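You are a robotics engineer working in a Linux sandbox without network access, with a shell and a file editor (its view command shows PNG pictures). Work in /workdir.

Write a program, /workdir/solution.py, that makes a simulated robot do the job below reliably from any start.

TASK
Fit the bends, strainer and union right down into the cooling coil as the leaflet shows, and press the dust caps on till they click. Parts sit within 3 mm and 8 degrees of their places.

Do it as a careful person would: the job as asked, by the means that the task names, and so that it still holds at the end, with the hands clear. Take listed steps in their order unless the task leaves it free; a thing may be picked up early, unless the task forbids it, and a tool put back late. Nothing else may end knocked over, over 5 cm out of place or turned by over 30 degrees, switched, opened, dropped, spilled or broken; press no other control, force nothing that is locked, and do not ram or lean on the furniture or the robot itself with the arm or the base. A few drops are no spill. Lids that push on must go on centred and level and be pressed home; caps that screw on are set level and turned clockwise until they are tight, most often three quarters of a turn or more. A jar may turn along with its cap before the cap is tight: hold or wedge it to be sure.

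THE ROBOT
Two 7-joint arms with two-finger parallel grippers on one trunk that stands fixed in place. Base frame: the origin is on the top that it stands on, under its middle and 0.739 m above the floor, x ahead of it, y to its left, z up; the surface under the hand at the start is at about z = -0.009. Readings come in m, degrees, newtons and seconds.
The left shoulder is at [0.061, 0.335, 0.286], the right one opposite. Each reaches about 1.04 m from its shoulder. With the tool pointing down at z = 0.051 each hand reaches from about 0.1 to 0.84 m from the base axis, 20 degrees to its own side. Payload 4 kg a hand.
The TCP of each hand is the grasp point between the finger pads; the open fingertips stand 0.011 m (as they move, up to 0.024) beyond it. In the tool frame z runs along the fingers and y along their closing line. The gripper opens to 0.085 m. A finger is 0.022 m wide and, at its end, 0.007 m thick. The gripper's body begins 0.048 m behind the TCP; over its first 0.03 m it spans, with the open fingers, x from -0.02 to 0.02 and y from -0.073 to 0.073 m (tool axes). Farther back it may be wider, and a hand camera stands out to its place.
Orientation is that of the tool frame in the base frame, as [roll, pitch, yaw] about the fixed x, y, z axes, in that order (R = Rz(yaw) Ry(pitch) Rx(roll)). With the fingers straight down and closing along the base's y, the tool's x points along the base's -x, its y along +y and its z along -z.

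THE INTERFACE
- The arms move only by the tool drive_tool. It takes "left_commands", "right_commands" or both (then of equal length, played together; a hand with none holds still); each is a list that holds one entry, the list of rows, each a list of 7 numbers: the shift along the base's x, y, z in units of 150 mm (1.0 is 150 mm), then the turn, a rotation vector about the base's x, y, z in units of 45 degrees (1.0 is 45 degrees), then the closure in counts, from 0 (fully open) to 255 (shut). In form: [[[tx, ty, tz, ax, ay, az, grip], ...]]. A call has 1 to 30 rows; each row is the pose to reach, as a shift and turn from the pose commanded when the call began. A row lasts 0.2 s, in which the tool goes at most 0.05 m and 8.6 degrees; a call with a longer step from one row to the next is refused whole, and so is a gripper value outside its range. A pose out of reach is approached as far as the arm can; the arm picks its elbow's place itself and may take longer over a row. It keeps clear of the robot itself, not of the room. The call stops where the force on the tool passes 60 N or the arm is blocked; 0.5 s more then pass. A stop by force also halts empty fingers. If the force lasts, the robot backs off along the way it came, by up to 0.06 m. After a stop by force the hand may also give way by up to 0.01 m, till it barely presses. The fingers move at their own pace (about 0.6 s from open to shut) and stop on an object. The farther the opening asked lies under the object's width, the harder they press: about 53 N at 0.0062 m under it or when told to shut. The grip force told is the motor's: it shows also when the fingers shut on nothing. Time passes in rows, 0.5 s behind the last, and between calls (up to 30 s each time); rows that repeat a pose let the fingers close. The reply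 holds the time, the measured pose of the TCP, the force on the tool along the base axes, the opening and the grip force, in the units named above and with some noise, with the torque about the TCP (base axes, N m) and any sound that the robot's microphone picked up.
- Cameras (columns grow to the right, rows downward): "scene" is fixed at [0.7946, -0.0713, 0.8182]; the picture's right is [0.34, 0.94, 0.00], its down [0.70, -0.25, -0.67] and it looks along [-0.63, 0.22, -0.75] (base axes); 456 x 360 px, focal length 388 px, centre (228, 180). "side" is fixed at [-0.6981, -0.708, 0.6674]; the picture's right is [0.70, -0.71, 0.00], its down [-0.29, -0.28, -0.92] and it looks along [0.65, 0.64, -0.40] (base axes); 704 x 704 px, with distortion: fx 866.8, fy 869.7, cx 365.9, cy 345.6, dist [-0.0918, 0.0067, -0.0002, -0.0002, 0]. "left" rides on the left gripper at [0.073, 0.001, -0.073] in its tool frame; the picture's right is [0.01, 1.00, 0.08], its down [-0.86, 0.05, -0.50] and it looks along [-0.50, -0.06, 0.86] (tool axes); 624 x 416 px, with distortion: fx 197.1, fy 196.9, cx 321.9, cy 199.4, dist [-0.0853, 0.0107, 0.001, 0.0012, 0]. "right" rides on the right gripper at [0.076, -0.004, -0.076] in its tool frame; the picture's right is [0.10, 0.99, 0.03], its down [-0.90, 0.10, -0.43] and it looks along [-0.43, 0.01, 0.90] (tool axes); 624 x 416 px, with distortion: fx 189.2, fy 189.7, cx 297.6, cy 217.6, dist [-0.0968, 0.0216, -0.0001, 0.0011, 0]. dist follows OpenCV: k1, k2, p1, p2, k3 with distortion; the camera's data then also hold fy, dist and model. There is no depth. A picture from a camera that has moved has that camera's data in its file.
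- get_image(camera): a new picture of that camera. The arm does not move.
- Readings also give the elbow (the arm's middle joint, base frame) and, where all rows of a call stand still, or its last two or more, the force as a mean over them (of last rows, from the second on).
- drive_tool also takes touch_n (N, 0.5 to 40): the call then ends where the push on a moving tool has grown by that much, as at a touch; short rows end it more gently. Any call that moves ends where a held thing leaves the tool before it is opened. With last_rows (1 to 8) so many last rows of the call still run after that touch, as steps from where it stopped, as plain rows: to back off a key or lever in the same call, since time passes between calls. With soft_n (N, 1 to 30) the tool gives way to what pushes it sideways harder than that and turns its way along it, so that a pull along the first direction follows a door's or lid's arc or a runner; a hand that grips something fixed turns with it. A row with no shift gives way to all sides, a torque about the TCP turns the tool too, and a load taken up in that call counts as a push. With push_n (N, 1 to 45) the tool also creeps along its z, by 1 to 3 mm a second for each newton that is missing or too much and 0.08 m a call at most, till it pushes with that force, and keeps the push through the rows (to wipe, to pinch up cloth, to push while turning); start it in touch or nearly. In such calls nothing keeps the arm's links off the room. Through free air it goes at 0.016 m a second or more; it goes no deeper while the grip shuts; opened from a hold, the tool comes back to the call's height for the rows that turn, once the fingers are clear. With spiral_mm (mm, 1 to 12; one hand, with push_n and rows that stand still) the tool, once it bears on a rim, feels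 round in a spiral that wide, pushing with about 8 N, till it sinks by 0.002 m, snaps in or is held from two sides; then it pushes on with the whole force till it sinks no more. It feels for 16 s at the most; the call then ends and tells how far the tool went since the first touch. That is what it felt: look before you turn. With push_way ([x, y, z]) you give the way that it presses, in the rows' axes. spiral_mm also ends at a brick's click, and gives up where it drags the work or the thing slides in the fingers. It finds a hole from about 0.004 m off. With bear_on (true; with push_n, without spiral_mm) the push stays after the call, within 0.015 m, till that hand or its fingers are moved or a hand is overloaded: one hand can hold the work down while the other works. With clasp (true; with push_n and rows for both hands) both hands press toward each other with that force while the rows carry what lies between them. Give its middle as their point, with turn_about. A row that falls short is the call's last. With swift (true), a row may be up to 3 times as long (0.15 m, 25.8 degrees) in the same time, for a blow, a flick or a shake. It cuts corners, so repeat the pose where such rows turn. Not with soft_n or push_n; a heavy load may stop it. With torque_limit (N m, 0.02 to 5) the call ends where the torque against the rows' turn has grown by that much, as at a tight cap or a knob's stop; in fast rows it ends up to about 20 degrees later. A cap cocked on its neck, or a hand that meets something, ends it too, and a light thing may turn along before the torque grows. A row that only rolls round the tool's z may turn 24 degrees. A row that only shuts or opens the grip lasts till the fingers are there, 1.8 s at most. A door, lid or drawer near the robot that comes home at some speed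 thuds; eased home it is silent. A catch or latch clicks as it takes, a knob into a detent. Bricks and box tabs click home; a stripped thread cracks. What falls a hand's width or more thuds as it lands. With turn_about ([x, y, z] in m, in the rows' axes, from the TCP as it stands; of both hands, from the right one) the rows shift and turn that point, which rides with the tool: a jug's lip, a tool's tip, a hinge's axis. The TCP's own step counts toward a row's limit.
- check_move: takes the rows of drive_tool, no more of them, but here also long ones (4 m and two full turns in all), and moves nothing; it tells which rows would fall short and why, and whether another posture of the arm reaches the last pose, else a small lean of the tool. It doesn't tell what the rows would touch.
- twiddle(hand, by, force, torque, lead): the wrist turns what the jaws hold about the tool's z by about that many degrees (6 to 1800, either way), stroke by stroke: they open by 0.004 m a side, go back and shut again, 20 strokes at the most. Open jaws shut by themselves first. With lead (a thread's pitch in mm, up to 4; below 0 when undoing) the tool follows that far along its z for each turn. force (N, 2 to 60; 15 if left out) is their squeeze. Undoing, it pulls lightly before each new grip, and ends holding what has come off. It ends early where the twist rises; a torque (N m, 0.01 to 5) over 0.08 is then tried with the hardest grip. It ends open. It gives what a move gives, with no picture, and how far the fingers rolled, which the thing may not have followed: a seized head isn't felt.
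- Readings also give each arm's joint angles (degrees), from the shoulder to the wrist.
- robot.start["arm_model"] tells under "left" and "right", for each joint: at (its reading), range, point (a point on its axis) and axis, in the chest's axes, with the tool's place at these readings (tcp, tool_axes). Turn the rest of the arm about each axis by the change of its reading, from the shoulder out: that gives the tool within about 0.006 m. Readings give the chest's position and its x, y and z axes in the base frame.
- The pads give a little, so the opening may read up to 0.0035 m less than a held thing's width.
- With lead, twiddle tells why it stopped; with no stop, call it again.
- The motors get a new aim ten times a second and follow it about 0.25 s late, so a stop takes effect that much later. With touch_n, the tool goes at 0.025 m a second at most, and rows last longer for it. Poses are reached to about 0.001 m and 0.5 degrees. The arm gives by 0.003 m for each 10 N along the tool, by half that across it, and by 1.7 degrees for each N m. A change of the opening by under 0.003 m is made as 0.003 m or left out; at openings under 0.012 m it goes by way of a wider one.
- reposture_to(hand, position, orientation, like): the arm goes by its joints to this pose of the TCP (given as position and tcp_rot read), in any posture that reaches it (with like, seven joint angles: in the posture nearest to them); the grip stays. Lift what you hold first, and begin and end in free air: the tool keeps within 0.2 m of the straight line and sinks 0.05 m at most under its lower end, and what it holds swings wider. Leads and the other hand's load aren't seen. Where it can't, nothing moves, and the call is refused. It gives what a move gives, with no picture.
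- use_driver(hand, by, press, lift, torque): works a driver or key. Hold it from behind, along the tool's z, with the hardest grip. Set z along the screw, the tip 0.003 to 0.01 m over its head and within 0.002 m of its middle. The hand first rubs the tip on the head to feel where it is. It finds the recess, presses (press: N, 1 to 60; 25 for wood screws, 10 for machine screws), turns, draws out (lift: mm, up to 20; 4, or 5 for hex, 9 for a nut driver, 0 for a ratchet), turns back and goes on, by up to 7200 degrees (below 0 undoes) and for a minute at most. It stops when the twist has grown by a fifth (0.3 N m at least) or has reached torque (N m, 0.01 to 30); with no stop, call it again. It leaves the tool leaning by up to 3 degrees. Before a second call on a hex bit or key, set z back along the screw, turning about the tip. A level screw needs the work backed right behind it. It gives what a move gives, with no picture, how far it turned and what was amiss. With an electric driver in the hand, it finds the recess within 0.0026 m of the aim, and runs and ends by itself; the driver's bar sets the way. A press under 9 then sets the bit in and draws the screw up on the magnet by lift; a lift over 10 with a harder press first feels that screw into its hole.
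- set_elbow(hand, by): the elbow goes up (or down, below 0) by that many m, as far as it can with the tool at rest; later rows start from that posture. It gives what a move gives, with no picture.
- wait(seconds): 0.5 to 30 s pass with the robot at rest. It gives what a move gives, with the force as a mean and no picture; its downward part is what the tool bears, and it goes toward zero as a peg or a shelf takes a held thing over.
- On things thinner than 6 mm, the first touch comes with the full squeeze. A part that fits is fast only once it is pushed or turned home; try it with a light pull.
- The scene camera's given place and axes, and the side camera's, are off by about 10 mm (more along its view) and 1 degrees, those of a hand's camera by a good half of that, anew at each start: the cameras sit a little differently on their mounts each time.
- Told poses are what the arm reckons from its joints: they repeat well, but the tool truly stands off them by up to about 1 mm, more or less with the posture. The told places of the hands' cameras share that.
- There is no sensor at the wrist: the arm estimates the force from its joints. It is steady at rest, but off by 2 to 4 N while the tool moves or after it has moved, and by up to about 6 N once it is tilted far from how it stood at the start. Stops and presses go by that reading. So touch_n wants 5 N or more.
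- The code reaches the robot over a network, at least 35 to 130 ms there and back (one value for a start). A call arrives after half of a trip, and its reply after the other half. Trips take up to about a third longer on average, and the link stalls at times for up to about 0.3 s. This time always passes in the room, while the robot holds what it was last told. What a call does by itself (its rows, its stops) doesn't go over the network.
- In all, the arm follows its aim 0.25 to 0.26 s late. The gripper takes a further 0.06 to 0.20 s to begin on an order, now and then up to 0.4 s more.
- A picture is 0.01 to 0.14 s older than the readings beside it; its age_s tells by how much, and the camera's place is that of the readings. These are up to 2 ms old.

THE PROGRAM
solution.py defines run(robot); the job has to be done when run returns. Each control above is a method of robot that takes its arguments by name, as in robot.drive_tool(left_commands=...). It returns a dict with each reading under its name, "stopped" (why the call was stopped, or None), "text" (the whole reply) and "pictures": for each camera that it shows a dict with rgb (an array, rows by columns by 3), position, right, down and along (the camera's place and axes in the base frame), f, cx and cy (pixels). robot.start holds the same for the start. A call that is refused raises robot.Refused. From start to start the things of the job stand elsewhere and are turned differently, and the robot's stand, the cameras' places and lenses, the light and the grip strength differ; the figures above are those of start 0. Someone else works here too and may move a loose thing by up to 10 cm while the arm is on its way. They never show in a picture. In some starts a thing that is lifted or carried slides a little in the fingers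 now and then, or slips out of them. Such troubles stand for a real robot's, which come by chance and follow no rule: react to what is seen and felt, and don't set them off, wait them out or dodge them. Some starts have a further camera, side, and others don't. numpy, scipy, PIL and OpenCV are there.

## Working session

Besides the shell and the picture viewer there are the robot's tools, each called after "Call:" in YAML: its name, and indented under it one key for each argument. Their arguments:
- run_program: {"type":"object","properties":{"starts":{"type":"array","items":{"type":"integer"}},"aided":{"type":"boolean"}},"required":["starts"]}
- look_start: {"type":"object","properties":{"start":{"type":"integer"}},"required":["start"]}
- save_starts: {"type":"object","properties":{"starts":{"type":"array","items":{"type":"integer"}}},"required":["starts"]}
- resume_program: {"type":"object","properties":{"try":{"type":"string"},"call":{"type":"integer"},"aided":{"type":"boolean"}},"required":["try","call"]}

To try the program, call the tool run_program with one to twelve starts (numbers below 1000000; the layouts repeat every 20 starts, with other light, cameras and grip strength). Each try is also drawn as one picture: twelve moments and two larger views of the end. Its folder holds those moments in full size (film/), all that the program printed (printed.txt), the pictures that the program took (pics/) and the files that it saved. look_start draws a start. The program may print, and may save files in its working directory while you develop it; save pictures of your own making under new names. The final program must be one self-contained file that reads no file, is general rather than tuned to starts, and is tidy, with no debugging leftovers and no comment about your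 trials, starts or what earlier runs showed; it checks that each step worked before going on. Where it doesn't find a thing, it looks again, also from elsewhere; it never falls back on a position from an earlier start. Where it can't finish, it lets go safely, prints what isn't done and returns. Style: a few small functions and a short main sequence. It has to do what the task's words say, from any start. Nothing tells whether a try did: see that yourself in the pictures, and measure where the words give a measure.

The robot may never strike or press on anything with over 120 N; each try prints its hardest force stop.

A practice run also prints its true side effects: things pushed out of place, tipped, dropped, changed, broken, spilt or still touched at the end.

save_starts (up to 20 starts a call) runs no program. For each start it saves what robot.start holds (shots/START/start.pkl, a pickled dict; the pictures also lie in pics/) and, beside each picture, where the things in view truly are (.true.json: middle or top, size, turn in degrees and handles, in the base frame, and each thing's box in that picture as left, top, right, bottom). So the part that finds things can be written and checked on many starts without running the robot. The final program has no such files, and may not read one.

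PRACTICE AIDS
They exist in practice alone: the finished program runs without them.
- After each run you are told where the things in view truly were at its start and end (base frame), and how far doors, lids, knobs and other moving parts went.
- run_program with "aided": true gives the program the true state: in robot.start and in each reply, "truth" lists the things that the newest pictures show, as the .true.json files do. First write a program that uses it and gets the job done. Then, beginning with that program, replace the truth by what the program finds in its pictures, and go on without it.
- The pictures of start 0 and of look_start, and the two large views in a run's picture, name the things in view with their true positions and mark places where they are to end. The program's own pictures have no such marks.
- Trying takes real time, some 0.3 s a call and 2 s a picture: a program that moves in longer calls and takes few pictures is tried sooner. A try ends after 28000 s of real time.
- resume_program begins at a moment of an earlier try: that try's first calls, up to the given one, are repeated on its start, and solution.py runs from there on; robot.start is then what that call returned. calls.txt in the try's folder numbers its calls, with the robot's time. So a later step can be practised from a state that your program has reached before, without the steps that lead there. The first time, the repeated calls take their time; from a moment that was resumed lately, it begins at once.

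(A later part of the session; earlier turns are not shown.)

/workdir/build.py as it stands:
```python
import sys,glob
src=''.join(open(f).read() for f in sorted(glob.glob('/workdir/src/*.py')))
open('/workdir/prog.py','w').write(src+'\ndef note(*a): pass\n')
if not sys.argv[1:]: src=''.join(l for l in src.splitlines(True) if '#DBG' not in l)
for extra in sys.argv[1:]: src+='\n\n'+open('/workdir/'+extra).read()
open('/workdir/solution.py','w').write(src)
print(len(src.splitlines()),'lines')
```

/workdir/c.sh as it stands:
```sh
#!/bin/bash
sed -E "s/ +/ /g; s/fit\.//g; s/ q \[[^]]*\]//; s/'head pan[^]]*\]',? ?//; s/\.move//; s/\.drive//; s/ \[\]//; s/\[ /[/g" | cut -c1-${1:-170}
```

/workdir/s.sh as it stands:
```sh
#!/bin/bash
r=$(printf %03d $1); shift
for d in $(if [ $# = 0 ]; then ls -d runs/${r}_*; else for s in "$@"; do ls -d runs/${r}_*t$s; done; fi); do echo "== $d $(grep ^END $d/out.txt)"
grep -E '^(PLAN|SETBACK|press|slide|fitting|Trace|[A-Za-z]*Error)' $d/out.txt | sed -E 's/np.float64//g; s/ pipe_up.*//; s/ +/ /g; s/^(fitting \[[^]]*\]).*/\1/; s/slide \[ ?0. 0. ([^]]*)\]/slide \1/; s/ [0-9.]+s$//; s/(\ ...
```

```bash
cd /workdir && cat src/c_vision2.py
```

```text
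# ---------------------------------------------------------------- finding the parts

VOXEL, SIGHT, FAINT = 3.5 * MM, 0.5, 0.15
FREE, FLAT = (10, 10, 10, 20, 20, 20), (10, 10, 0, 0, 0, 20)    # slack of a fit, mm and degrees


def draw(image, rings):
    for pair in zip(rings, rings[1:]):
        cv2.fillConvexPoly(image, cv2.convexHull(np.vstack(pair)), 1)


class Cutout:
    """A view with a mark for each pixel and tint: from 100 (a part) to -100 (the bench); 0 if covered."""

    def __init__(self, view, bench):
        self.view, self.blocks = view, bench.blocks()
        points = view.sight_points()
        depth, hit = view.cast(points, self.blocks)
        covers = np.vstack([view.robot_balls, bench.cups()])
        self.surfaces = np.array([surface for surface, _, _ in self.blocks])
        shown = (depth < SIGHT + 0.1) & (self.surfaces != "other")[hit]
        shown &= ~np.array([view.behind(row, covers) for row in points])
        tints = np.log(view.rgb + 8) @ TINTS.T
        usual = self.usual(tints[shown], hit[shown])
        self.table, excess = usual[0], tints - cv2.dilate(usual[hit], np.ones((3, 3)))
        excess[..., METAL] = length(excess[..., [METAL, YELLOW]].clip(0))
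        marks = np.clip(1.5 * (excess / np.maximum(0.35 * cv2.dilate(excess, np.ones((5, 5))), 0.2) - 1), -1, 1)
        marks, glints = marks[..., [METAL, RED, BLUE]].copy(), marks[..., [GLINT]]
        glints = np.minimum(glints, cv2.dilate(marks, np.ones((9, 9))))
        marks = cv2.morphologyEx(np.maximum(marks, glints), cv2.MORPH_CLOSE, np.ones((3, 3)))
        self.marks = (100 * marks).astype(np.int8) * shown[..., None]
        self.depth = (np.minimum(depth, SIGHT) / MM + 0.5).astype(np.int16) * shown

    def usual(self, tints, hit):
        """The tints that each block has in this view."""
        surfaces = self.surfaces
        usual = np.tile(np.median(tints, 0), (len(surfaces), 1))
        for surface in ("table", "board", "wood", "steel"):
            own = (surfaces == surface)[hit]
            if own.sum() > 300:
                usual[(surfaces == surface) | (surface == "table")] = np.percentile(tints[own], 70, 0)
        usual[:, METAL] = np.maximum(usual[:, METAL], usual[surfaces == "board", METAL])
        usual[:, RED:GLINT] = np.maximum(usual[:, RED:GLINT], usual[surfaces == "table", RED:GLINT])
        return usual

    def without(self, parts):
        """The same with these parts covered."""
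        covered, other = np.zeros(self.depth.shape, np.uint8), copy(self)
        for part in parts:
            if angle(carry(inverse(self.view.frame()), part.middle()), Z) < 70:
                draw(covered, np.rint(self.view.pixels(part.skin())).astype(np.int32))
        shown = cv2.dilate(covered, np.ones((5, 5))) == 0
        other.marks, other.depth = self.marks * shown[..., None], self.depth * shown
        return other

    def read(self, points):
        """The marks at these points; 0 for those that are hidden."""
        column, row = np.rint(np.clip(self.view.pixels(points), -1, self.view.size[::-1])).astype(int).T + 1
        shown = self.view.distance(points) / MM < np.pad(self.depth, 1)[row, column] + 1
        return np.pad(self.marks, ((1, 1), (1, 1), (0, 0)))[row, column] * shown[:, None]

    def shape(self, part):
        """A part's visible skin, drawn large: the drawing, the skin, its cells, a cell's pixel."""
        skin, sunk = part.skin(), part.sunk(self.blocks)
        skin = skin if sunk.mean() > 0.6 else skin[~sunk]
        pixels = self.view.pixels(skin)
        cell = np.ptp(pixels, axis=(0, 1)).max() / 150
        origin = pixels.min((0, 1)) - 8 * cell
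        cells = np.rint((pixels - origin) / cell).astype(np.int32)
        drawing = np.zeros((167, 167), np.float32)
        draw(drawing, cells)
        return drawing, skin.reshape(-1, 3), cells.reshape(-1, 2), (origin, cell)

    def support(self, part):
        """Sums over a part's visible area (mm2): of its marks, of 1, and of two tints."""
        drawing, _, _, (origin, cell) = self.shape(part)
        pixels = origin + np.argwhere(drawing[::4, ::4])[:, ::-1] * 4 * cell
        pixels = pixels[sample(self.depth, pixels, 0) > self.view.distance(part.middle()) / MM - 20]
        marks = sample(self.marks[..., part.kind.tint], pixels, 0) / 100
        column, row = np.rint(pixels[marks > 0.9]).astype(int).T
        tints = (np.log(self.view.picture["rgb"][row, column] + 8.0) @ TINTS.T - self.table).sum(0)
        cell_area = (4 * cell * self.view.pixel_size(part.middle()) / MM) ** 2
        return np.r_[marks.sum(), len(marks), tints[[YELLOW, METAL]]] * cell_area

    def edges(self, part, reach):
        """For each point on a part's outline: the edge's offset (pixels), its clearness, and how
        the outline moves as the part shifts (per mm) and turns (per degree)."""
        drawing, skin, cells, _ = self.shape(part)
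        column, row = cells.T
        rim = np.flatnonzero(cv2.erode(drawing, np.ones((3, 3)))[row, column] == 0)
        rim = rim[np.unique(cells[rim] // 6, axis=0, return_index=True)[1]]
        slope = np.dstack(np.gradient(cv2.GaussianBlur(drawing, (0, 0), 2.5))[::-1])
        points, normals = skin[rim], -unit(slope[row[rim], column[rim]])
        pixels, steps = self.view.pixels(points), np.arange(-reach - 1.5, reach + 1.6, 0.25)
        across = pixels[:, None] + normals[:, None] * steps[:, None]
        sums = np.cumsum(sample(self.marks[..., part.kind.tint], across, 0), 1)
        fall = (2 * sums[:, 6:-6] - sums[:, :-12] - sums[:, 12:]) / 1200
        best = (fall * (1 - 0.3 * (steps[6:-6] / reach) ** 2)).argmax(1)
        shown = sample(self.depth, across, 0).min(1) > self.view.distance(points) / MM - 15
        shift = ((self.view.pixels(points[:, None] + np.eye(3) * MM) - pixels[:, None]) * normals[:, None]).sum(-1)
        turn = np.radians(np.cross(points - part.middle(), shift)) / MM
        return np.c_[steps[6:-6][best] + 0.125, np.clip(2.5 * fall.max(1) - 0.4, 0, 1), shift, turn][shown]


def coloured(cutouts, points):
    """The points that have a part's colour in nearly all views that show them."""
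    votes = np.zeros((len(points), 2), np.int8)
    for cutout in cutouts:
        marks = cutout.read(points).max(1)
        votes += np.c_[marks > 0, marks < -50]
        likely = votes[:, 1] < 2 + votes[:, 0] // 4
        points, votes = points[likely], votes[likely]
    return points[votes[:, 0] >= 3 + 3 * votes[:, 1]]


def coloured_space(cutouts, bench):
    """The coloured points over the bench and on the coil."""
    layers = []
    for height in np.arange(-0.009, 0.135, VOXEL):
        x, y = (86, 149) if height < 0.07 else (17, 48)
        layer = grid(np.arange(-x, x) * VOXEL, np.arange(-y, y) * VOXEL, [height])
        layers.append(coloured(cutouts, carry(bench.frame, layer.reshape(-1, 3))))
    points = np.vstack(layers)
    for surface, frame, corners in bench.blocks():
        points = points[box_gap(frame, corners, points) > (4 * MM if surface == "other" else MM)]
    return points


def clumps(points):
    pairs = cKDTree(points).sparse_distance_matrix(cKDTree(points), 1.5 * VOXEL)
    labels = connected_components(pairs)[1]
    return [points[labels == k] for k, size in enumerate(np.bincount(labels)) if 20 < size < 2500]


def all_edges(cutouts, part, reach):
    return np.vstack([np.zeros((0, 8)), *(cutout.edges(part, reach) for cutout in cutouts)])


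def fit_part(cutouts, part, slack, reaches=(5, 3, 2, 2)):
    """Move a part within the slack onto its edges."""
    slack = np.r_[slack, 0.3]
    for reach in reaches:
        rows = all_edges(cutouts, part, reach)
        offsets, weights = rows[:, 0], rows[:, 1]
        terms = np.c_[rows[:, 2:], np.ones(len(rows))] * slack
        for _ in range(5):
            change = np.linalg.solve(terms.T * weights @ terms + 3 * np.eye(7), terms.T * weights @ offsets)
            weights = rows[:, 1] / (1 + ((terms @ change - offsets) * 3 / reach) ** 2)
        change *= slack
        part = part.moved(change[:3] * MM, turned(change[3:6]))
    return part


def support(cutouts, part):
    """How well the views bear a part out: as an area (mm2) and as a share of its own, up to 1."""
    marked, area, *tints = np.sum([np.full(4, 1e-6), *(cutout.support(part) for cutout in cutouts)], 0)
    marked *= np.exp(-(wrap(np.degrees(np.arctan2(*tints)) - part.kind.hue) / 50) ** 2)
    marked *= np.mean(np.r_[0, all_edges(cutouts, part, 1.5)[:, 1]])
    return marked / max(len(cutouts), 1), marked / (area + 1)


def showing(cutouts, point):
    """The nearest of the views that show a point."""
    near = [cutout for cutout in cutouts if cutout.view.shows(point)]
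    return sorted(near, key=lambda cutout: cutout.view.distance(point))[:9]


def absent(cutouts, part, others):
    """Whether the views show mostly bench where a part should be."""
    sums = [cutout.without(others).support(part) for cutout in showing(cutouts, part.middle())]
    marked, area, *_ = np.sum([np.zeros(4), *sums], 0)
    note('absent?', part.kind.name, round(marked / (area + 1), 2), round(area)) #DBG
    return area > 50 and marked < -0.1 * area


def levelled(part):
    """The part turned the least way so that it stands or lies flat."""
    axes = part.frame[:3, :3]
    flat = axes[:, 0] if part.kind is BEND else unit(np.cross(axes[:, 2], np.cross(Z, axes[:, 2])))
    up = max((axes[:, 2], -axes[:, 2], flat, -flat), key=lambda axis: axis[2])
    return part.moved(0, turned(unit(np.cross(up, Z)) * angle(up, Z)))


def grounded(part, bench):
    """The part set down on what is under it; an upright one may stand in a rack's holes."""
    skin = carry(inverse(bench.frame), part.skin()) / bench.scale / MM
    spots, drops = skin.mean(1)[:, :2], []
    for margin, holes in product((-3, 3), {False, angle(part.frame[:3, 2], Z) < 35}):
        tops = [np.where((abs(spots - np.add(low, high)[:2] / 2) < np.subtract(high, low)[:2] / 2 + margin).all(1),
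                         high[2], -99) for surface, low, high in BLOCKS if not (holes and surface == "wood")]
        drops.append((np.max(tops, 0) - skin[..., 2].min(1)).max())
    return part.moved(Z * min(drops, key=lambda drop: abs(drop + 2)) * MM * bench.scale)


def locate(cutouts, bench, guess):
    """Fit a part to the views, flat unless they clearly show it aslant."""
    free = fit_part(cutouts, guess, FREE)
    level = fit_part(cutouts, levelled(free), (10, 10, 10, 0, 0, 20), (3,))
    fits = [fit_part(cutouts, grounded(part, bench), FLAT, (3, 2)) for part in (level, free)]
    fits += [free] * int(free.middle()[2] > bench.point(Z * RIM)[2])
    for part, trust in zip(fits, (1, 0.88, 0.88)):
        part.area, part.share = trust * np.array(support(cutouts, part))
    return max(fits, key=lambda part: part.area)


def groove_lead(view, cap):
    """How much clearer a lying cap's groove is near its supposed top than near its mouth."""
    rings = carry(cap.frame, (cap.kind.rings[0] + grid([0], [0], np.arange(2, 14.1, 0.5) * MM).reshape(-1, 1, 3))
                  * cap.scale)
    outward = unit(rings[0] - rings[0].mean(0))
    facing = np.argsort(outward @ (view.frame()[:3, 3] - cap.middle()))[-6:]
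    shades = np.log(sample(view.rgb.mean(-1), view.pixels(rings[:, facing]), 0) + 8).mean(1)
    dips = (shades[:-6] + shades[6:]) / 2 - shades[3:-3]
    return dips[-6:].max() - dips[:6].max()


def top_unevenness(view, cap):
    top = cap.middle() + (Z * cap.kind.height / 2 + np.multiply.outer((0.2, 0.5, 0.7), cap.kind.rings[0])) * cap.scale
    return np.log(sample(view.rgb.max(-1), view.pixels(top), 0) + 8).std()


def right_way_round(views, cap):
    """A cap's outline does not tell its mouth from its top; its groove or its hollow does."""
    upward = cap.frame[2, 2]
    note('ends', round(upward, 2), np.round([groove_lead(view, cap) for view in views], 2), np.round([top_unevenness(view, cap) for view in views], 3)) #DBG
    if abs(upward) < 0.7:
        wrong = sum(groove_lead(view, cap) for view in views) < 0
    else:
        wrong = (np.median([top_unevenness(view, cap) for view in views]) > 0.07) == (upward > 0)
    return cap.moved(0, turned(180 * wrong * cap.frame[:3, 0]))


def outside(points, balls):
    return (cdist(points, balls[:, :3]) - balls[:, 3]).min(1)


def attitudes(kind, scale, clump):
    """A few poses in which a part of this kind would fill a clump of points."""
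    clump, options = clump[::len(clump) // 120 + 1], []
    for turn, tilt, spin in product(range(0, 360, 30), (0, 30, 60, 90, 120), range(0, kind.symmetry, 30)):
        part = Part(kind, pose(axes=rot("ZYZ", (turn, tilt, spin))), scale)
        balls = part.balls()
        shift = clump.mean(0) - np.average(balls[:, :3], 0, balls[:, 3] ** 2)
        for _ in range(3):
            gaps = cdist(clump - shift, balls[:, :3]) - balls[:, 3]
            shift += 2 * np.mean(unit(clump - shift - balls[gaps.argmin(1), :3]) * gaps.min(1).clip(0)[:, None], 0)
        misfit = gaps.min(1).clip(0).mean() + 0.2 * (gaps.min(0) + balls[:, 3]).mean()
        options.append((misfit - 0.5 * MM * (tilt == 0), part.moved(shift)))
    chosen = []
    for _, part in sorted(options, key=lambda option: option[0]):
        if len(chosen) < 3 and all(angle(part.frame[:3, 2], other.frame[:3, 2]) > 50 for other in chosen):
            chosen.append(part)
    return chosen


def best_set(options, points, wanted):
    """The wanted parts that together explain most without sharing any point."""
    rows = np.vstack([np.transpose([outside(points, part.balls()) < -MM for part in options]),
                      [[(part.kind is kind) / wanted.count(kind) for part in options] for kind in wanted]])
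    chosen = milp([-part.area for part in options], integrality=1, bounds=(0, 1),
                  constraints=(np.unique(rows, axis=0), 0, 1.01)).x
    return [part for part, taken in zip(options, chosen) if taken > 0.5]


def find_parts(cutouts, bench):
    """The loose parts that these views show."""
    cutouts = [cutout.without(bench.fitted()) for cutout in cutouts]
    wanted = bench.wanted()
    points = rest = coloured_space(cutouts, bench)
    options, found = [], []
    for _ in range(3):
        for clump, kind in product(clumps(rest), dict.fromkeys(wanted)):
            near = showing(cutouts, clump.mean(0))
            if len(near) > 2 and np.mean([cutout.read(clump)[:, kind.tint] > 0 for cutout in near]) > 0.1:
                options += [locate(near, bench, guess) for guess in attitudes(kind, bench.scale, clump)]
        global OPTIONS; OPTIONS = options #DBG
        options = [part for part in options if part.share > FAINT]
        before, found = found, best_set(options, points, wanted) if options else []
        if len(found) in (len(wanted), len(before)):
            break
        rest = points[outside(points, np.vstack([part.balls() for part in found])) > 1.5 * VOXEL]
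    for part in found: part.rivals = sorted([(round(float(p.area / part.area), 2), p.kind.name) for p in options if length(p.middle() - part.middle()) < .02 and (p.kind is not part.kind or angle(p.frame[:3,2], part.frame[:3,2]) > 30)])[::-1][:2] #DBG
    return found
```

```bash
cd /workdir && sed -i 's/body = \[(-45, 0, -95, 20)/body = [(-43, 0, -95, 20)/' src/b_model.py && grep -n "body = " src/b_model.py && python3 build.py dev.py && (python3 t_plan.py 0 14 17 19 & timeout 500 python3 mock.py 9 3 | tail -3; wait)
```

```text
265:    body = [(-43, 0, -95, 20), *((0, 0, -back, 47) for back in range(118, 320, 38))]
1533 lines
0 16s r15/30,30 w12 g5.1
14 19s r4/15,15 r17/15,15 w42 g3.6 r2/15,15
17 17s r3/15,15 r*15/15,15 w41 g2.6 l20/60,30 w41 g7.5 l12/30,30 w15 g1.2
19 17s l3/15,15 l11/36,60 w12 g16.6
back bend 3: the part slipped out of the fingers; looking again
All parts are fitted.
9 calls 433 misses [0, 0, 0, 0, 0, 0, 0, 0, 0, 0, 0]
```

Call:
run_program:
  starts: [17,27,30,32,34,24,26,29]
  aided: true

```text
start 17: the program ran to its end; ended at 3107 s after 1336 calls; force stops 0; side effects: none; picture: runs/018_start17/film.png
truly, at the start (base frame, m): copper return bend middle [0.141, 0.37, 0.003], turned -98.0 degrees; copper return bend middle [0.159, 0.202, 0.026], turned -91.0 degrees; copper return bend middle [0.265, 0.353, 0.026], turned -95.0 degrees; copper return bend middle [0.256, 0.284, 0.026], turned 83.0 degrees; copper return bend middle [0.311, 0.347, 0.026], turned 83.0 degrees; copper return bend middle [0.302, 0.278, 0.026], turned 83.0 degrees; copper return bend middle [0.357, 0.342, 0.026], turned 83.0 degrees; copper inlet strainer middle [0.237, -0.114, 0.036], turned 44.0 degrees; brass outlet union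 middle [0.264, -0.14, 0.031], turned 146.0 degrees; red dust cap middle [0.107, -0.037, 0.004], turned 33.0 degrees; blue dust cap middle [0.176, -0.154, 0.015], turned -98.0 degrees; coil leaflet middle [0.538, 0.026, 0.129], turned -95.0 degrees; small cooling coil middle [0.242, 0.086, 0.054], turned -97.0 degrees; coil job board middle [0.269, 0.082, 0.009], turned -97.0 degrees; blue shirt middle [0.319, 0.561, 0.044], its own corners (two of the hem, then the upper outer ends) [[0.316, 0.467, 0.004], [0.302, 0.574, 0.002], [0.438, 0.466, 0.013], [0.252, 0.5, 0.002]], the middle of its top edge [0.365, 0.667, 0.006], 12% lying open; washing basket middle [0.343, 0.567, 0.04], turned -7.0 degrees
truly, at the end (base frame, m): copper return bend middle [0.223, 0.037, 0.109], turned -97.0 degrees; copper return bend middle [0.247, 0.019, 0.109], turned -97.0 degrees; copper return bend middle [0.231, 0.095, 0.109], turned 83.0 degrees; copper return bend middle [0.261, 0.136, 0.109], turned 83.0 degrees; copper return bend middle [0.238, 0.153, 0.109], turned 83.0 degrees; copper return bend middle [0.254, 0.077, 0.109], turned 83.0 degrees; copper return bend middle [0.23, -0.016, 0.109], turned -37.0 degrees; copper inlet strainer middle [0.243, 0.197, 0.119], turned 122.0 degrees; brass outlet union middle [0.266, 0.179, 0.115], turned -114.0 degrees; red dust cap middle [0.243, 0.197, 0.145], turned 19.0 degrees; blue dust cap middle [0.266, 0.179, 0.137], turned -99.0 degrees; blue shirt middle [0.319, 0.561, 0.044], its own corners (two of the hem, then the upper outer ends) [[0.316, 0.467, 0.004], [0.302, 0.574, 0.002], [0.438, 0.466, 0.013], [0.252, 0.5, 0.002]], the middle of its top edge [0.365, 0.667, 0.006], 12% lying open; washing basket middle [0.343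, 0.567, 0.04], turned -7.0 degrees
back bend 3: the part slipped out of the fingers; looking again
front bend 2: the fingers missed the bend; looking again
front bend 2: the fingers missed the bend; looking again
front bend 2: the bend has been moved; looking again
front bend 2: the bend has been moved; looking again
front bend 2: the bend has been moved; looking again
front bend 3: the fingers met something beside the bend; looking again
union: the part slipped out of the fingers; looking again
All parts are fitted.

start 27: the program ran to its end; ended at 996 s after 428 calls; force stops 0; side effects: none; picture: runs/018_start27/film.png
truly, at the start (base frame, m): copper return bend middle [0.214, 0.192, 0.025], turned -60.0 degrees; copper return bend middle [0.22, 0.131, 0.025], turned 101.0 degrees; copper return bend middle [0.305, 0.233, 0.025], turned 94.0 degrees; copper return bend middle [0.31, 0.161, 0.025], turned 94.0 degrees; copper return bend middle [0.353, 0.236, 0.025], turned 94.0 degrees; copper return bend middle [0.358, 0.164, 0.025], turned 94.0 degrees; copper return bend middle [0.441, 0.276, 0.025], turned 22.0 degrees; copper inlet strainer middle [0.421, -0.16, 0.035], turned -96.0 degrees; brass outlet union middle [0.371, -0.359, 0.03], turned -151.0 degrees; red dust cap middle [0.303, -0.231, 0.014], turned 11.0 degrees; blue dust cap middle [0.33, -0.341, 0.014], turned 137.0 degrees; small cooling coil middle [0.333, -0.045, 0.054], turned -86.0 degrees; coil leaflet middle [0.624, -0.072, 0.127], turned -89.0 degrees; blue shirt middle [0.323, 0.437, 0.042], its own corners (two of the hem, then the upper outer ends) [[0.337, 0.344, 0.002], [0.304, 0.447, 0.0], [0.457, 0.365, 0.01], [0.268, 0.365, -0.001]], the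 middle of its top edge [0.348, 0.55, 0.003], 12% lying open; coil job board middle [0.361, -0.043, 0.007], turned -86.0 degrees; washing basket middle [0.345, 0.447, 0.035], turned 4.0 degrees
truly, at the end (base frame, m): copper return bend middle [0.342, 0.01, 0.111], turned -87.0 degrees; copper return bend middle [0.347, -0.051, 0.111], turned 94.0 degrees; copper return bend middle [0.34, -0.151, 0.111], turned 154.0 degrees; copper return bend middle [0.319, -0.038, 0.111], turned 93.0 degrees; copper return bend middle [0.351, -0.112, 0.111], turned 94.0 degrees; copper return bend middle [0.315, 0.023, 0.111], turned 94.0 degrees; copper return bend middle [0.323, -0.099, 0.111], turned -86.0 degrees; copper inlet strainer middle [0.312, 0.069, 0.121], turned -106.0 degrees; brass outlet union middle [0.34, 0.055, 0.117], turned -32.0 degrees; red dust cap middle [0.312, 0.069, 0.149], turned 84.0 degrees; blue dust cap middle [0.34, 0.055, 0.14], turned -90.0 degrees; blue shirt middle [0.323, 0.437, 0.042], its own corners (two of the hem, then the upper outer ends) [[0.337, 0.344, 0.002], [0.304, 0.447, 0.0], [0.457, 0.365, 0.01], [0.268, 0.365, -0.001]], the middle of its top edge [0.348, 0.55, 0.003], 12% lying open; washing basket middle [0.345, 0.447, 0.035], turned 4.0 degrees
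All parts are fitted.

start 30: the program ran to its end; ended at 1050 s after 440 calls; force stops 0; side effects: none; picture: runs/018_start30/film.png
truly, at the start (base frame, m): copper return bend middle [0.267, 0.23, 0.026], turned 91.0 degrees; copper return bend middle [0.268, 0.156, 0.026], turned 91.0 degrees; copper return bend middle [0.316, 0.231, 0.026], turned 91.0 degrees; copper return bend middle [0.317, 0.157, 0.026], turned 91.0 degrees; copper return bend middle [0.366, 0.231, 0.026], turned 91.0 degrees; copper return bend middle [0.367, 0.157, 0.026], turned 91.0 degrees; copper return bend middle [0.488, 0.24, 0.026], turned 21.0 degrees; copper inlet strainer middle [0.396, -0.341, 0.036], turned 56.0 degrees; brass outlet union middle [0.351, -0.268, 0.032], turned -70.0 degrees; red dust cap middle [0.197, -0.261, 0.003], turned -91.0 degrees; blue dust cap middle [0.315, -0.285, 0.014], turned -169.0 degrees; small cooling coil middle [0.329, -0.056, 0.056], turned -89.0 degrees; blue shirt middle [0.347, 0.426, 0.042], its own corners (two of the hem, then the upper outer ends) [[0.356, 0.332, 0.002], [0.327, 0.437, 0.0], [0.476, 0.347, 0.011], [0.288, 0.356, 0.0]], the middle of its top edge [0.378, 0.537, 0.003], 12% lying open; washing basket middle [0.369, 0.435, 0.037], turned 1.0 degrees; coil leaflet middle [0.625, 0.012, 0.127], turned -87.0 degrees; coil job board middle [0.359, -0.056, 0.008], turned -89.0 degrees
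truly, at the end (base frame, m): copper return bend middle [0.343, -0.063, 0.115], turned 90.0 degrees; copper return bend middle [0.315, 0.015, 0.115], turned 91.0 degrees; copper return bend middle [0.316, -0.111, 0.115], turned 90.0 degrees; copper return bend middle [0.342, -0.001, 0.115], turned 90.0 degrees; copper return bend middle [0.315, -0.048, 0.115], turned 90.0 degrees; copper return bend middle [0.343, -0.126, 0.115], turned 90.0 degrees; copper return bend middle [0.33, -0.165, 0.115], turned -30.0 degrees; copper inlet strainer middle [0.315, 0.062, 0.125], turned 137.0 degrees; brass outlet union middle [0.342, 0.047, 0.121], turned -47.0 degrees; red dust cap middle [0.315, 0.062, 0.153], turned 18.0 degrees; blue dust cap middle [0.342, 0.047, 0.144], turned -52.0 degrees; blue shirt middle [0.347, 0.426, 0.042], its own corners (two of the hem, then the upper outer ends) [[0.356, 0.332, 0.002], [0.327, 0.437, 0.0], [0.476, 0.347, 0.011], [0.288, 0.356, 0.0]], the middle of its top edge [0.378, 0.537, 0.003], 12% lying open; washing basket middle [0.369, 0.435, 0.037], turned 1.0 degrees
All parts are fitted.

start 32: the program ran to its end; ended at 1027 s after 430 calls; force stops 0; side effects: none; picture: runs/018_start32/film.png
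truly, at the start (base frame, m): copper return bend middle [0.202, 0.259, 0.027], turned 94.0 degrees; copper return bend middle [0.208, 0.19, 0.027], turned 94.0 degrees; copper return bend middle [0.248, 0.263, 0.027], turned 94.0 degrees; copper return bend middle [0.254, 0.194, 0.027], turned 94.0 degrees; copper return bend middle [0.295, 0.266, 0.027], turned 94.0 degrees; copper return bend middle [0.3, 0.197, 0.027], turned 94.0 degrees; copper return bend middle [0.437, 0.257, 0.022], turned -175.0 degrees; copper inlet strainer middle [0.312, -0.2, 0.036], turned 141.0 degrees; brass outlet union middle [0.374, -0.262, 0.032], turned -64.0 degrees; red dust cap middle [0.207, -0.213, 0.016], turned -144.0 degrees; blue dust cap middle [0.228, -0.273, 0.016], turned -116.0 degrees; small cooling coil middle [0.278, -0.004, 0.055], turned -86.0 degrees; coil leaflet middle [0.578, -0.002, 0.13], turned -84.0 degrees; coil job board middle [0.306, -0.002, 0.01], turned -86.0 degrees; blue shirt middle [0.261, 0.478, 0.045], its own corners (two of the hem, then the upper outer ends) [[0.277, 0.385, 0.005], [0.242, 0.487, 0.003], [0.396, 0.408, 0.013], [0.207, 0.405, 0.003]], the middle of its top edge [0.285, 0.591, 0.006], 12% lying open; washing basket middle [0.283, 0.488, 0.042], turned 4.0 degrees
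truly, at the end (base frame, m): copper return bend middle [0.286, -0.106, 0.11], turned 154.0 degrees; copper return bend middle [0.287, 0.049, 0.11], turned 94.0 degrees; copper return bend middle [0.296, -0.069, 0.11], turned 94.0 degrees; copper return bend middle [0.265, 0.002, 0.11], turned 94.0 degrees; copper return bend middle [0.292, -0.01, 0.11], turned 94.0 degrees; copper return bend middle [0.261, 0.061, 0.11], turned 94.0 degrees; copper return bend middle [0.27, -0.056, 0.11], turned 94.0 degrees; copper inlet strainer middle [0.258, 0.105, 0.12], turned 166.0 degrees; brass outlet union middle [0.284, 0.093, 0.115], turned -117.0 degrees; red dust cap middle [0.258, 0.105, 0.146], turned -72.0 degrees; blue dust cap middle [0.284, 0.093, 0.138], turned -97.0 degrees; blue shirt middle [0.261, 0.478, 0.045], its own corners (two of the hem, then the upper outer ends) [[0.277, 0.385, 0.005], [0.242, 0.487, 0.003], [0.396, 0.408, 0.013], [0.207, 0.405, 0.003]], the middle of its top edge [0.285, 0.591, 0.006], 12% lying open; washing basket middle [0.283, 0.488, 0.042], turned 4.0 degrees
All parts are fitted.

start 34: the program ran to its end; ended at 1144 s after 457 calls; force stops 0; side effects: none; picture: runs/018_start34/film.png
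truly, at the start (base frame, m): copper return bend middle [0.172, 0.344, 0.03], turned 91.0 degrees; copper return bend middle [0.156, 0.203, 0.03], turned -130.0 degrees; copper return bend middle [0.219, 0.345, 0.03], turned 91.0 degrees; copper return bend middle [0.221, 0.274, 0.03], turned 93.0 degrees; copper return bend middle [0.267, 0.346, 0.03], turned 91.0 degrees; copper return bend middle [0.268, 0.275, 0.03], turned 91.0 degrees; copper return bend middle [0.345, 0.307, 0.03], turned -98.0 degrees; copper inlet strainer middle [0.259, -0.131, 0.039], turned -48.0 degrees; brass outlet union middle [0.295, -0.296, 0.009], turned -6.0 degrees; red dust cap middle [0.193, -0.145, 0.018], turned 59.0 degrees; blue dust cap middle [0.185, -0.21, 0.018], turned 37.0 degrees; coil leaflet middle [0.526, 0.136, 0.132], turned -91.0 degrees; small cooling coil middle [0.236, 0.071, 0.058], turned -89.0 degrees; blue shirt middle [0.245, 0.553, 0.047], its own corners (two of the hem, then the upper outer ends) [[0.255, 0.46, 0.007], [0.225, 0.564, 0.005], [0.376, 0.476, 0.015], [0.187, 0.483, 0.005]], the middle of its top edge [0.274, 0.665, 0.008], 12% lying open; washing basket middle [0.267, 0.562, 0.041], turned 1.0 degrees; coil job board middle [0.264, 0.072, 0.012], turned -89.0 degrees
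truly, at the end (base frame, m): copper return bend middle [0.224, 0.019, 0.115], turned 91.0 degrees; copper return bend middle [0.223, 0.079, 0.115], turned 91.0 degrees; copper return bend middle [0.238, -0.033, 0.115], turned -29.0 degrees; copper return bend middle [0.249, 0.065, 0.115], turned 91.0 degrees; copper return bend middle [0.25, 0.005, 0.115], turned 91.0 degrees; copper return bend middle [0.248, 0.125, 0.115], turned 91.0 degrees; copper return bend middle [0.222, 0.139, 0.115], turned -89.0 degrees; copper inlet strainer middle [0.221, 0.184, 0.124], turned 47.0 degrees; brass outlet union middle [0.247, 0.17, 0.12], turned -38.0 degrees; red dust cap middle [0.221, 0.184, 0.151], turned 73.0 degrees; blue dust cap middle [0.247, 0.17, 0.143], turned 117.0 degrees; blue shirt middle [0.245, 0.553, 0.047], its own corners (two of the hem, then the upper outer ends) [[0.255, 0.46, 0.007], [0.225, 0.564, 0.005], [0.376, 0.476, 0.015], [0.187, 0.483, 0.005]], the middle of its top edge [0.274, 0.665, 0.008], 12% lying open; washing basket middle [0.267, 0.562, 0.041], turned 1.0 degrees
All parts are fitted.

start 24: the program ran to its end; ended at 1145 s after 494 calls; force stops 0; side effects: none; picture: runs/018_start24/film.png
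truly, at the start (base frame, m): copper return bend middle [0.155, 0.316, 0.012], turned -69.0 degrees; copper return bend middle [0.201, 0.154, 0.023], turned 25.0 degrees; copper return bend middle [0.272, 0.333, 0.023], turned 93.0 degrees; copper return bend middle [0.276, 0.264, 0.023], turned 93.0 degrees; copper return bend middle [0.318, 0.336, 0.023], turned 93.0 degrees; copper return bend middle [0.322, 0.266, 0.023], turned 93.0 degrees; copper return bend middle [0.364, 0.339, 0.023], turned 93.0 degrees; copper inlet strainer middle [0.326, -0.133, 0.033], turned -68.0 degrees; brass outlet union middle [0.275, -0.243, 0.028], turned 43.0 degrees; red dust cap middle [0.227, -0.042, 0.012], turned 110.0 degrees; blue dust cap middle [0.18, -0.167, 0.001], turned 20.0 degrees; blue shirt middle [0.289, 0.547, 0.041], its own corners (two of the hem, then the upper outer ends) [[0.302, 0.454, 0.001], [0.27, 0.557, -0.001], [0.422, 0.474, 0.01], [0.233, 0.475, -0.001]], the middle of its top edge [0.315, 0.659, 0.003], 12% lying open; washing basket middle [0.311, 0.557, 0.038], turned 3.0 degrees; small cooling coil middle [0.296, 0.065, 0.051], turned -87.0 degrees; coil leaflet middle [0.586, 0.102, 0.126], turned -83.0 degrees; coil job board middle [0.324, 0.067, 0.006], turned -87.0 degrees
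truly, at the end (base frame, m): copper return bend middle [0.287, 0.013, 0.107], turned 93.0 degrees; copper return bend middle [0.313, 0.0, 0.107], turned -87.0 degrees; copper return bend middle [0.28, 0.131, 0.107], turned 93.0 degrees; copper return bend middle [0.31, 0.059, 0.107], turned 93.0 degrees; copper return bend middle [0.302, -0.038, 0.107], turned 153.0 degrees; copper return bend middle [0.306, 0.118, 0.107], turned 93.0 degrees; copper return bend middle [0.283, 0.072, 0.107], turned 93.0 degrees; copper inlet strainer middle [0.278, 0.175, 0.116], turned -7.0 degrees; brass outlet union middle [0.304, 0.162, 0.112], turned 139.0 degrees; red dust cap middle [0.278, 0.175, 0.143], turned 114.0 degrees; blue dust cap middle [0.304, 0.162, 0.134], turned 0.0 degrees; blue shirt middle [0.289, 0.547, 0.041], its own corners (two of the hem, then the upper outer ends) [[0.302, 0.454, 0.001], [0.27, 0.557, -0.001], [0.422, 0.474, 0.01], [0.233, 0.475, -0.001]], the middle of its top edge [0.315, 0.659, 0.003], 12% lying open; washing basket middle [0.311, 0.557, 0.038], turned 3.0 degrees
truly, parts that move: brown spares box lid turns from 90 (shut) to 0 (open) degrees: -0 at the start, -0 to -0 on the way, -0 at the end
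red cap: no red cap can be gripped; looking again
All parts are fitted.

start 26: the program ran to its end; ended at 2516 s after 1159 calls; force stops 0; side effects: none; picture: runs/018_start26/film.png
truly, at the start (base frame, m): copper return bend middle [0.175, 0.292, 0.026], turned -68.0 degrees; copper return bend middle [0.137, 0.158, 0.002], turned -149.0 degrees; copper return bend middle [0.25, 0.32, 0.026], turned 95.0 degrees; copper return bend middle [0.256, 0.25, 0.026], turned 95.0 degrees; copper return bend middle [0.296, 0.324, 0.026], turned 92.0 degrees; copper return bend middle [0.302, 0.254, 0.026], turned 95.0 degrees; copper return bend middle [0.343, 0.328, 0.026], turned 95.0 degrees; copper inlet strainer middle [0.317, -0.149, 0.035], turned 114.0 degrees; brass outlet union middle [0.361, -0.246, 0.031], turned -32.0 degrees; red dust cap middle [0.175, -0.133, 0.003], turned -88.0 degrees; blue dust cap middle [0.179, -0.179, 0.003], turned -130.0 degrees; small cooling coil middle [0.282, 0.05, 0.054], turned -85.0 degrees; coil leaflet middle [0.576, 0.062, 0.129], turned -83.0 degrees; coil job board middle [0.31, 0.053, 0.008], turned -85.0 degrees; blue shirt middle [0.262, 0.532, 0.044], its own corners (two of the hem, then the upper outer ends) [[0.278, 0.439, 0.003], [0.242, 0.541, 0.001], [0.397, 0.463, 0.012], [0.208, 0.458, 0.001]], the middle of its top edge [0.285, 0.645, 0.005], 12% lying open; washing basket middle [0.284, 0.542, 0.039], turned 5.0 degrees
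truly, at the end (base frame, m): copper return bend middle [0.277, 0.208, 0.018], turned 40.0 degrees; copper return bend middle [0.268, 0.057, 0.11], turned -86.0 degrees; copper return bend middle [0.263, 0.116, 0.11], turned 95.0 degrees; copper return bend middle [0.295, 0.044, 0.11], turned 95.0 degrees; copper return bend middle [0.29, -0.053, 0.11], turned -26.0 degrees; copper return bend middle [0.29, 0.104, 0.11], turned 95.0 degrees; copper return bend middle [0.3, -0.015, 0.11], turned 94.0 degrees; copper inlet strainer middle [0.317, -0.149, 0.035], turned 114.0 degrees; brass outlet union middle [0.361, -0.246, 0.031], turned -32.0 degrees; red dust cap middle [0.175, -0.133, 0.003], turned -88.0 degrees; blue dust cap middle [0.179, -0.179, 0.003], turned -130.0 degrees; blue shirt middle [0.262, 0.532, 0.044], its own corners (two of the hem, then the upper outer ends) [[0.278, 0.439, 0.003], [0.242, 0.541, 0.001], [0.397, 0.463, 0.012], [0.208, 0.458, 0.001]], the middle of its top edge [0.285, 0.645, 0.005], 12% lying open; washing basket middle [0.284, 0.542, 0.039], turned 5.0 degrees
front bend 2: the part slipped out of the fingers; looking again
front bend 2: the part slipped out of the fingers; looking again
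front bend 2: the part slipped out of the fingers; looking again
front bend 3: no bend can be gripped; looking again
front bend 3: no bend can be gripped; looking again
front bend 3: no bend can be gripped; looking again
front bend 3: no bend can be gripped; looking again
front bend 3: no bend can be gripped; looking again
front bend 3: no bend can be gripped; looking again
front bend 3: no bend can be gripped; looking again
front bend 3: no bend can be gripped; looking again
Not done: front bend 3, union, strainer, red cap, blue cap

start 29: the program ran to its end; ended at 1192 s after 523 calls; force stops 0; side effects: none; picture: runs/018_start29/film.png
truly, at the start (base frame, m): copper return bend middle [0.207, 0.284, 0.023], turned 97.0 degrees; copper return bend middle [0.19, 0.15, 0.023], turned 101.0 degrees; copper return bend middle [0.253, 0.289, 0.023], turned 97.0 degrees; copper return bend middle [0.261, 0.22, 0.023], turned 97.0 degrees; copper return bend middle [0.3, 0.294, 0.023], turned 97.0 degrees; copper return bend middle [0.308, 0.225, 0.023], turned 97.0 degrees; copper return bend middle [0.346, 0.3, 0.023], turned 97.0 degrees; copper inlet strainer middle [0.335, -0.175, 0.032], turned 129.0 degrees; brass outlet union middle [0.325, -0.323, 0.017], turned 21.0 degrees; red dust cap middle [0.244, -0.146, 0.012], turned 129.0 degrees; blue dust cap middle [0.283, -0.22, 0.012], turned 134.0 degrees; blue shirt middle [0.259, 0.503, 0.041], its own corners (two of the hem, then the upper outer ends) [[0.277, 0.411, 0.001], [0.239, 0.511, -0.001], [0.396, 0.438, 0.009], [0.207, 0.427, -0.001]], the middle of its top edge [0.278, 0.616, 0.002], 12% lying open; coil leaflet middle [0.596, 0.056, 0.126], turned -84.0 degrees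; washing basket middle [0.28, 0.514, 0.039], turned 7.0 degrees; small cooling coil middle [0.293, 0.022, 0.051], turned -83.0 degrees; coil job board middle [0.321, 0.025, 0.005], turned -83.0 degrees
truly, at the end (base frame, m): copper return bend middle [0.287, -0.031, 0.107], turned 96.0 degrees; copper return bend middle [0.28, 0.028, 0.107], turned 96.0 degrees; copper return bend middle [0.274, 0.087, 0.107], turned 96.0 degrees; copper return bend middle [0.307, 0.016, 0.107], turned 96.0 degrees; copper return bend middle [0.305, -0.081, 0.107], turned 156.0 degrees; copper return bend middle [0.301, 0.075, 0.107], turned 96.0 degrees; copper return bend middle [0.314, -0.043, 0.107], turned 96.0 degrees; copper inlet strainer middle [0.269, 0.131, 0.116], turned -162.0 degrees; brass outlet union middle [0.296, 0.119, 0.112], turned 61.0 degrees; red dust cap middle [0.269, 0.131, 0.143], turned -171.0 degrees; blue dust cap middle [0.296, 0.119, 0.134], turned 118.0 degrees; blue shirt middle [0.259, 0.503, 0.041], its own corners (two of the hem, then the upper outer ends) [[0.277, 0.411, 0.001], [0.239, 0.511, -0.001], [0.396, 0.438, 0.009], [0.207, 0.427, -0.001]], the middle of its top edge [0.278, 0.616, 0.002], 12% lying open; washing basket middle [0.28, 0.514, 0.039], turned 7.0 degrees
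front bend 2: the part slipped out of the fingers; looking again
All parts are fitted.
```

```bash
cd /workdir; ./s.sh 18 17 24 26 34| cut -c1-300; grep -E "^(FOUND|examine|absent|SETB)" runs/018_start17/out.txt | ./c.sh 420 | grep -vE "absent. [a-z ]* 0\.[3-9]" | head -50
```

```text
== runs/018_start17 END real 2887 s, cpu 256 s, 250 MB
SETBACK the part slipped out of the fingers;
  front bend 2 right staging cost 11.9 lean 0 0 [0.231 0.276 0.026] tilt 90 w 0.040 c 8 0;
  front bend 2 right staging cost 12.1 lean 0 0 [0.231 0.279 0.026] tilt 90 w 0.040 c 8 0;SETBACK the fingers missed the bend;
  front bend 2 right staging cost 12.4 lean 0 0 [0.237 0.275 0.026] tilt 90 w 0.040 c 9 0;
  front bend 2 right staging cost 12.5 lean 0 0 [0.237 0.276 0.026] tilt 90 w 0.040 c 8 0;SETBACK the fingers missed the bend;
  front bend 2 right final cost 21.4 lean 60 30 [0.314 0.322 0.026] tilt 90 w 0.040 c 9 0;SETBACK the bend has been moved;
  front bend 2 right final cost 20.9 lean 60 30 [0.314 0.322 0.026] tilt 90 w 0.040 c 9 0;SETBACK the bend has been moved;
  front bend 2 right final cost 20.8 lean 60 30 [0.314 0.322 0.026] tilt 90 w 0.040 c 9 0;SETBACK the bend has been moved;
  front bend 2 right final cost 20.5 lean 60 30 [0.314 0.322 0.026] tilt 90 w 0.040 c 9 0;
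  front bend 2 right final cost 24.2 lean 60 30 [0.311 0.323 0.026] tilt 90 w 0.040 c 9 0;press 0.0 0.0 False 5.9;press 1.7 0.0 False 6.2;press -1.7 0.0 False 6.3;press 0.0 1.7 False 6.0;press 0.0 -1.7 False 6.0;press 3.4 0.0 False 5.9;press -3.4 0.0 False 5.8;press 0.0 0.0 False 6.2;press 1.7 1.7 F
  front bend 3 right staging cost 14.4 lean 15 15 [0.140 0.370 0.002] tilt 90 w 0.040 c 9 0;
  front bend 3 right staging cost 15.2 lean 15 15 [0.140 0.370 0.002] tilt 90 w 0.040 c 9 0;SETBACK the fingers met something beside the bend;
  front bend 3 right staging cost 17.8 lean 30 30 [0.140 0.37 0.002] tilt 90 w 0.040 c 9 0;
  front bend 3 right staging cost 18.5 lean 30 30 [0.140 0.369 0.002] tilt 90 w 0.040 c 9 0;
  front bend 3 left staging cost 20.0 lean 30 60 [ 0.307 -0.302 0.007] tilt 90 w 0.040 c 8 0;
  front bend 3 left staging cost 22.3 lean 45 45 [ 0.307 -0.303 0.002] tilt 90 w 0.040 c 11 0;SETBACK the part slipped out of the fingers;
  red cap right final cost 12.2 lean 30 30 [ 0.107 -0.035 0.003] tilt 0 w 0.015 c 3 0;fitting [-0.1 0.9 0. ];
  red cap right final cost 11.2 lean 30 30 [ 0.107 -0.036 0.003] tilt 0 w 0.015 c 3 0;slide 0.;press top True -0.6;fitting [-0. -1.3 0. ];slide -0.5;press 0.0 0.0 True -0.4;
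== runs/018_start24 END real 1133 s, cpu 72 s, 249 MB

  front bend 3 right final cost 6.2 lean 30 30 [0.155 0.317 0.012 ] tilt 0 w 0.011 c 0 0;SETBACK no red cap can be gripped;fitting [-1. 0.6 0. ];slide 0.9;press top True -1.2;fitting [ 0.8 -2.6 0. ];slide 0.6;press top True -1.1;
== runs/018_start26 END real 2300 s, cpu 273 s, 257 MB
SETBACK the part slipped out of the fingers;
  front bend 2 right staging cost 12.2 lean 0 0 [0.137 0.157 0.001] tilt 90 w 0.011 c 9 0;
  front bend 2 right staging cost 12.2 lean 0 0 [0.137 0.156 0.001] tilt 90 w 0.011 c 9 0;SETBACK the part slipped out of the fingers;
  front bend 2 right staging cost 13.0 lean 2 30 [ 0.469 -0.083 0.007] tilt 118 w 0.041 c 9 0;
  front bend 2 right staging cost 13.1 lean 3 30 [ 0.470 -0.082 0.007] tilt 118 w 0.041 c 9 0;SETBACK the part slipped out of the fingers;
  front bend 2 right staging cost 12.8 lean 0 0 [ 0.418 -0.217 0.012] tilt 90 w 0.041 c 8 0;
  front bend 2 right staging cost 17.4 lean 30 60 [ 0.328 -0.331 0.006] tilt 90 w 0.041 c 8 0;
  front bend 2 right staging cost 20.6 lean 45 45 [ 0.328 -0.330 0.001] tilt 90 w 0.041 c 11 0;SETBACK no bend can be gripped;
== runs/018_start34 END real 1197 s, cpu 68 s, 248 MB

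  front bend 2 right final cost 5.1 lean 30 30 [0.157 0.205 0.029 ] tilt 0 w 0.012 c 0 0;
  front bend 3 right final cost 10.7 lean 30 30 [0.173 0.345 0.029 ] tilt 0 w 0.012 c 3 0;press 0.0 0.0 False 2.4;
  union right final cost 10.6 lean 45 45 [ 0.295 -0.295 0.009] tilt 90 w 0.019 c 3 0;
  union right final cost 11.2 lean 45 45 [ 0.295 -0.295 0.009] tilt 90 w 0.019 c 3 0;fitting [-1.3 0.3 0. ];slide -0.6;press top True -1.0;fitting [ 0.2 -0.6 0. ];slide -0.7;press top True -0.7;
FOUND 11 of 11 in 22 bend [141 371 2] t90 0.73; red cap [106 -37 4] t90 0.87; bend [159 203 26] t0 0.68; blue cap [175 -153 15] t180 0.98; union [264 -140 31] t0 0.61; bend [256 284 26] t0 0.65; bend [264 353 26] t0 0.67; strainer [236 -114 35] t0 0.55; bend [302 279 26] t0 0.68; bend [310 347 26] t0 0.65; bend [356 342 26] t0 0.60
examine bend 3 [-0.4 -0.8 0. ] [(90, 636)] 0.77
examine red cap 4 [-0.1 0.3 -0.1] [(90, 165), (0, 153), (90, 144), (90, 162), (90, 162), (90, 124)] 0.75
examine blue cap 3 [0.1 -0.2 0. ] [(180, 435), (0, 404), (90, 350), (90, 281), (90, 325), (90, 330)] 0.97
SETBACK the part slipped out of the fingers pipe_up.bring.insert.travel
FOUND 9 of 9 in 18 bend [141 371 2] t90 0.71; red cap [107 -37 4] t90 0.85; bend [159 203 26] t0 0.58; blue cap [175 -154 15] t0 0.96; union [264 -140 31] t0 0.63; bend [229 275 26] t90 0.40; strainer [236 -114 35] t0 0.58; bend [310 347 26] t0 0.63; bend [356 341 26] t0 0.63
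examine bend 3 [-0.8 -0.7 0. ] [(90, 658)] 0.8
examine bend 3 [2.5 1.4 0. ] [(90, 191)] 0.23
examine red cap 4 [-0.2 0. 0. ] [(90, 165), (0, 152), (90, 148), (90, 168), (90, 166), (90, 146)] 0.82
examine blue cap 3 [0.2 0. -0. ] [(0, 414), (0, 409), (90, 334), (90, 276), (90, 315), (90, 311)] 0.93
examine bend 4 [-0.3 3.5 -0. ] [(90, 157)] 0.19
SETBACK the fingers missed the bend pipe_up.bring.pick
FOUND 6 of 6 in 18 bend [141 371 2] t90 0.70; red cap [107 -36 4] t90 0.85; blue cap [175 -153 15] t0 0.93; union [264 -140 31] t0 0.63; bend [234 274 26] t90 0.40; strainer [236 -114 35] t0 0.55
examine bend 3 [-0.7 -0.5 0. ] [(90, 658)] 0.8
examine bend 3 [3.5 1.2 -0. ] [(90, 183)] 0.22
examine red cap 4 [-0.1 0.2 -0.1] [(90, 158), (0, 160), (90, 156), (90, 160), (90, 148), (90, 153)] 0.76
examine blue cap 3 [0.1 -0.3 -0. ] [(0, 412), (0, 413), (90, 343), (90, 273), (90, 321), (90, 322)] 0.92
examine bend 4 [0. 0.8 0. ] [(90, 160)] 0.19
SETBACK the fingers missed the bend pipe_up.bring.pick
FOUND 6 of 6 in 18 bend [141 371 2] t90 0.71; red cap [107 -36 4] t90 0.85; blue cap [175 -154 15] t0 0.95; union [264 -140 31] t0 0.63; strainer [236 -114 35] t0 0.56; bend [312 319 26] t90 0.33
examine bend 3 [-0.7 -0.7 0. ] [(90, 648)] 0.79
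examine bend 4 [2. 2.8 0. ] [(90, 133)] 0.16
examine red cap 4 [0.5 0.4 -0.1] [(90, 156), (0, 150), (90, 141), (90, 158), (90, 148), (90, 143)] 0.72
examine blue cap 3 [0.1 -0.2 0. ] [(0, 408), (0, 404), (90, 348), (90, 281), (90, 326), (90, 321)] 0.91
examine bend 3 [-1.2 -2.6 -0. ] [(90, 94)] 0.11
SETBACK the bend has been moved pipe_up.bring
FOUND 6 of 6 in 18 bend [141 371 2] t90 0.70; red cap [107 -36 4] t90 0.86; blue cap [175 -154 15] t0 0.94; union [264 -140 31] t0 0.64; strainer [236 -114 35] t0 0.57; bend [312 319 26] t90 0.36
examine bend 3 [-0.9 -0.6 0. ] [(90, 633)] 0.77
examine bend 4 [2.2 3.1 -0. ] [(90, 138)] 0.17
examine red cap 4 [-0.3 0.3 -0.1] [(90, 151), (0, 158), (90, 153), (90, 161), (90, 160), (90, 148)] 0.75
examine blue cap 3 [0.2 -0.3 -0. ] [(0, 418), (0, 415), (90, 344), (90, 285), (90, 319), (90, 320)] 0.94
examine bend 3 [-1.5 -0.5 0. ] [(90, 102)] 0.12
SETBACK the bend has been moved pipe_up.bring
FOUND 6 of 6 in 18 bend [141 371 2] t90 0.72; red cap [107 -36 4] t90 0.85; blue cap [175 -154 15] t0 0.95; union [264 -140 31] t0 0.64; strainer [236 -114 35] t0 0.55; bend [312 319 26] t90 0.33
examine bend 3 [-0.7 -0.7 -0. ] [(90, 630)] 0.77
examine bend 4 [2.2 3.1 -0. ] [(90, 143)] 0.17
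examine red cap 4 [-0.1 0.3 -0.1] [(90, 148), (0, 147), (90, 148), (90, 150), (90, 152), (90, 143)] 0.7
examine blue cap 3 [-0.1 -0.2 0. ] [(0, 413), (0, 412), (90, 346), (90, 281), (90, 310), (90, 320)] 0.93
examine bend 3 [-0.9 -0.7 -0. ] [(90, 107)] 0.13
SETBACK the bend has been moved pipe_up.bring
FOUND 6 of 6 in 18 bend [141 371 2] t90 0.70; red cap [107 -37 4] t90 0.85; blue cap [175 -154 15] t0 0.95; union [264 -140 31] t0 0.65; strainer [236 -114 35] t0 0.56; bend [312 319 26] t90 0.35
examine bend 3 [-0.7 -0.2 0. ] [(90, 635)] 0.77
examine bend 4 [2.1 3.2 -0. ] [(90, 137)] 0.16
examine red cap 4 [0.6 0.9 -0.1] [(90, 160), (0, 160), (90, 159), (90, 155), (90, 155), (90, 149)] 0.77
examine blue cap 3 [0.2 -0.1 0. ] [(0, 403), (0, 398), (90, 346), (90, 278), (90, 313), (90, 322)] 0.9
examine bend 3 [-2.7 1.4 -0. ] [(90, 128)] 0.15
examine bend 4 [0.2 -0.2 0. ] [(90, 628)] 0.76
SETBACK the fingers met something beside the bend pipe_up.bring.pick
FOUND 5 of 5 in 18 bend [141 371 2] t90 0.70; red cap [107 -36 4] t90 0.85; blue cap [175 -153 15] t0 0.93; union [264 -140 31] t0 0.62; strainer [236 -113 35] t0 0.55
examine bend 3 [-0.8 -0.5 -0. ] [(90, 666)] 0.81
```

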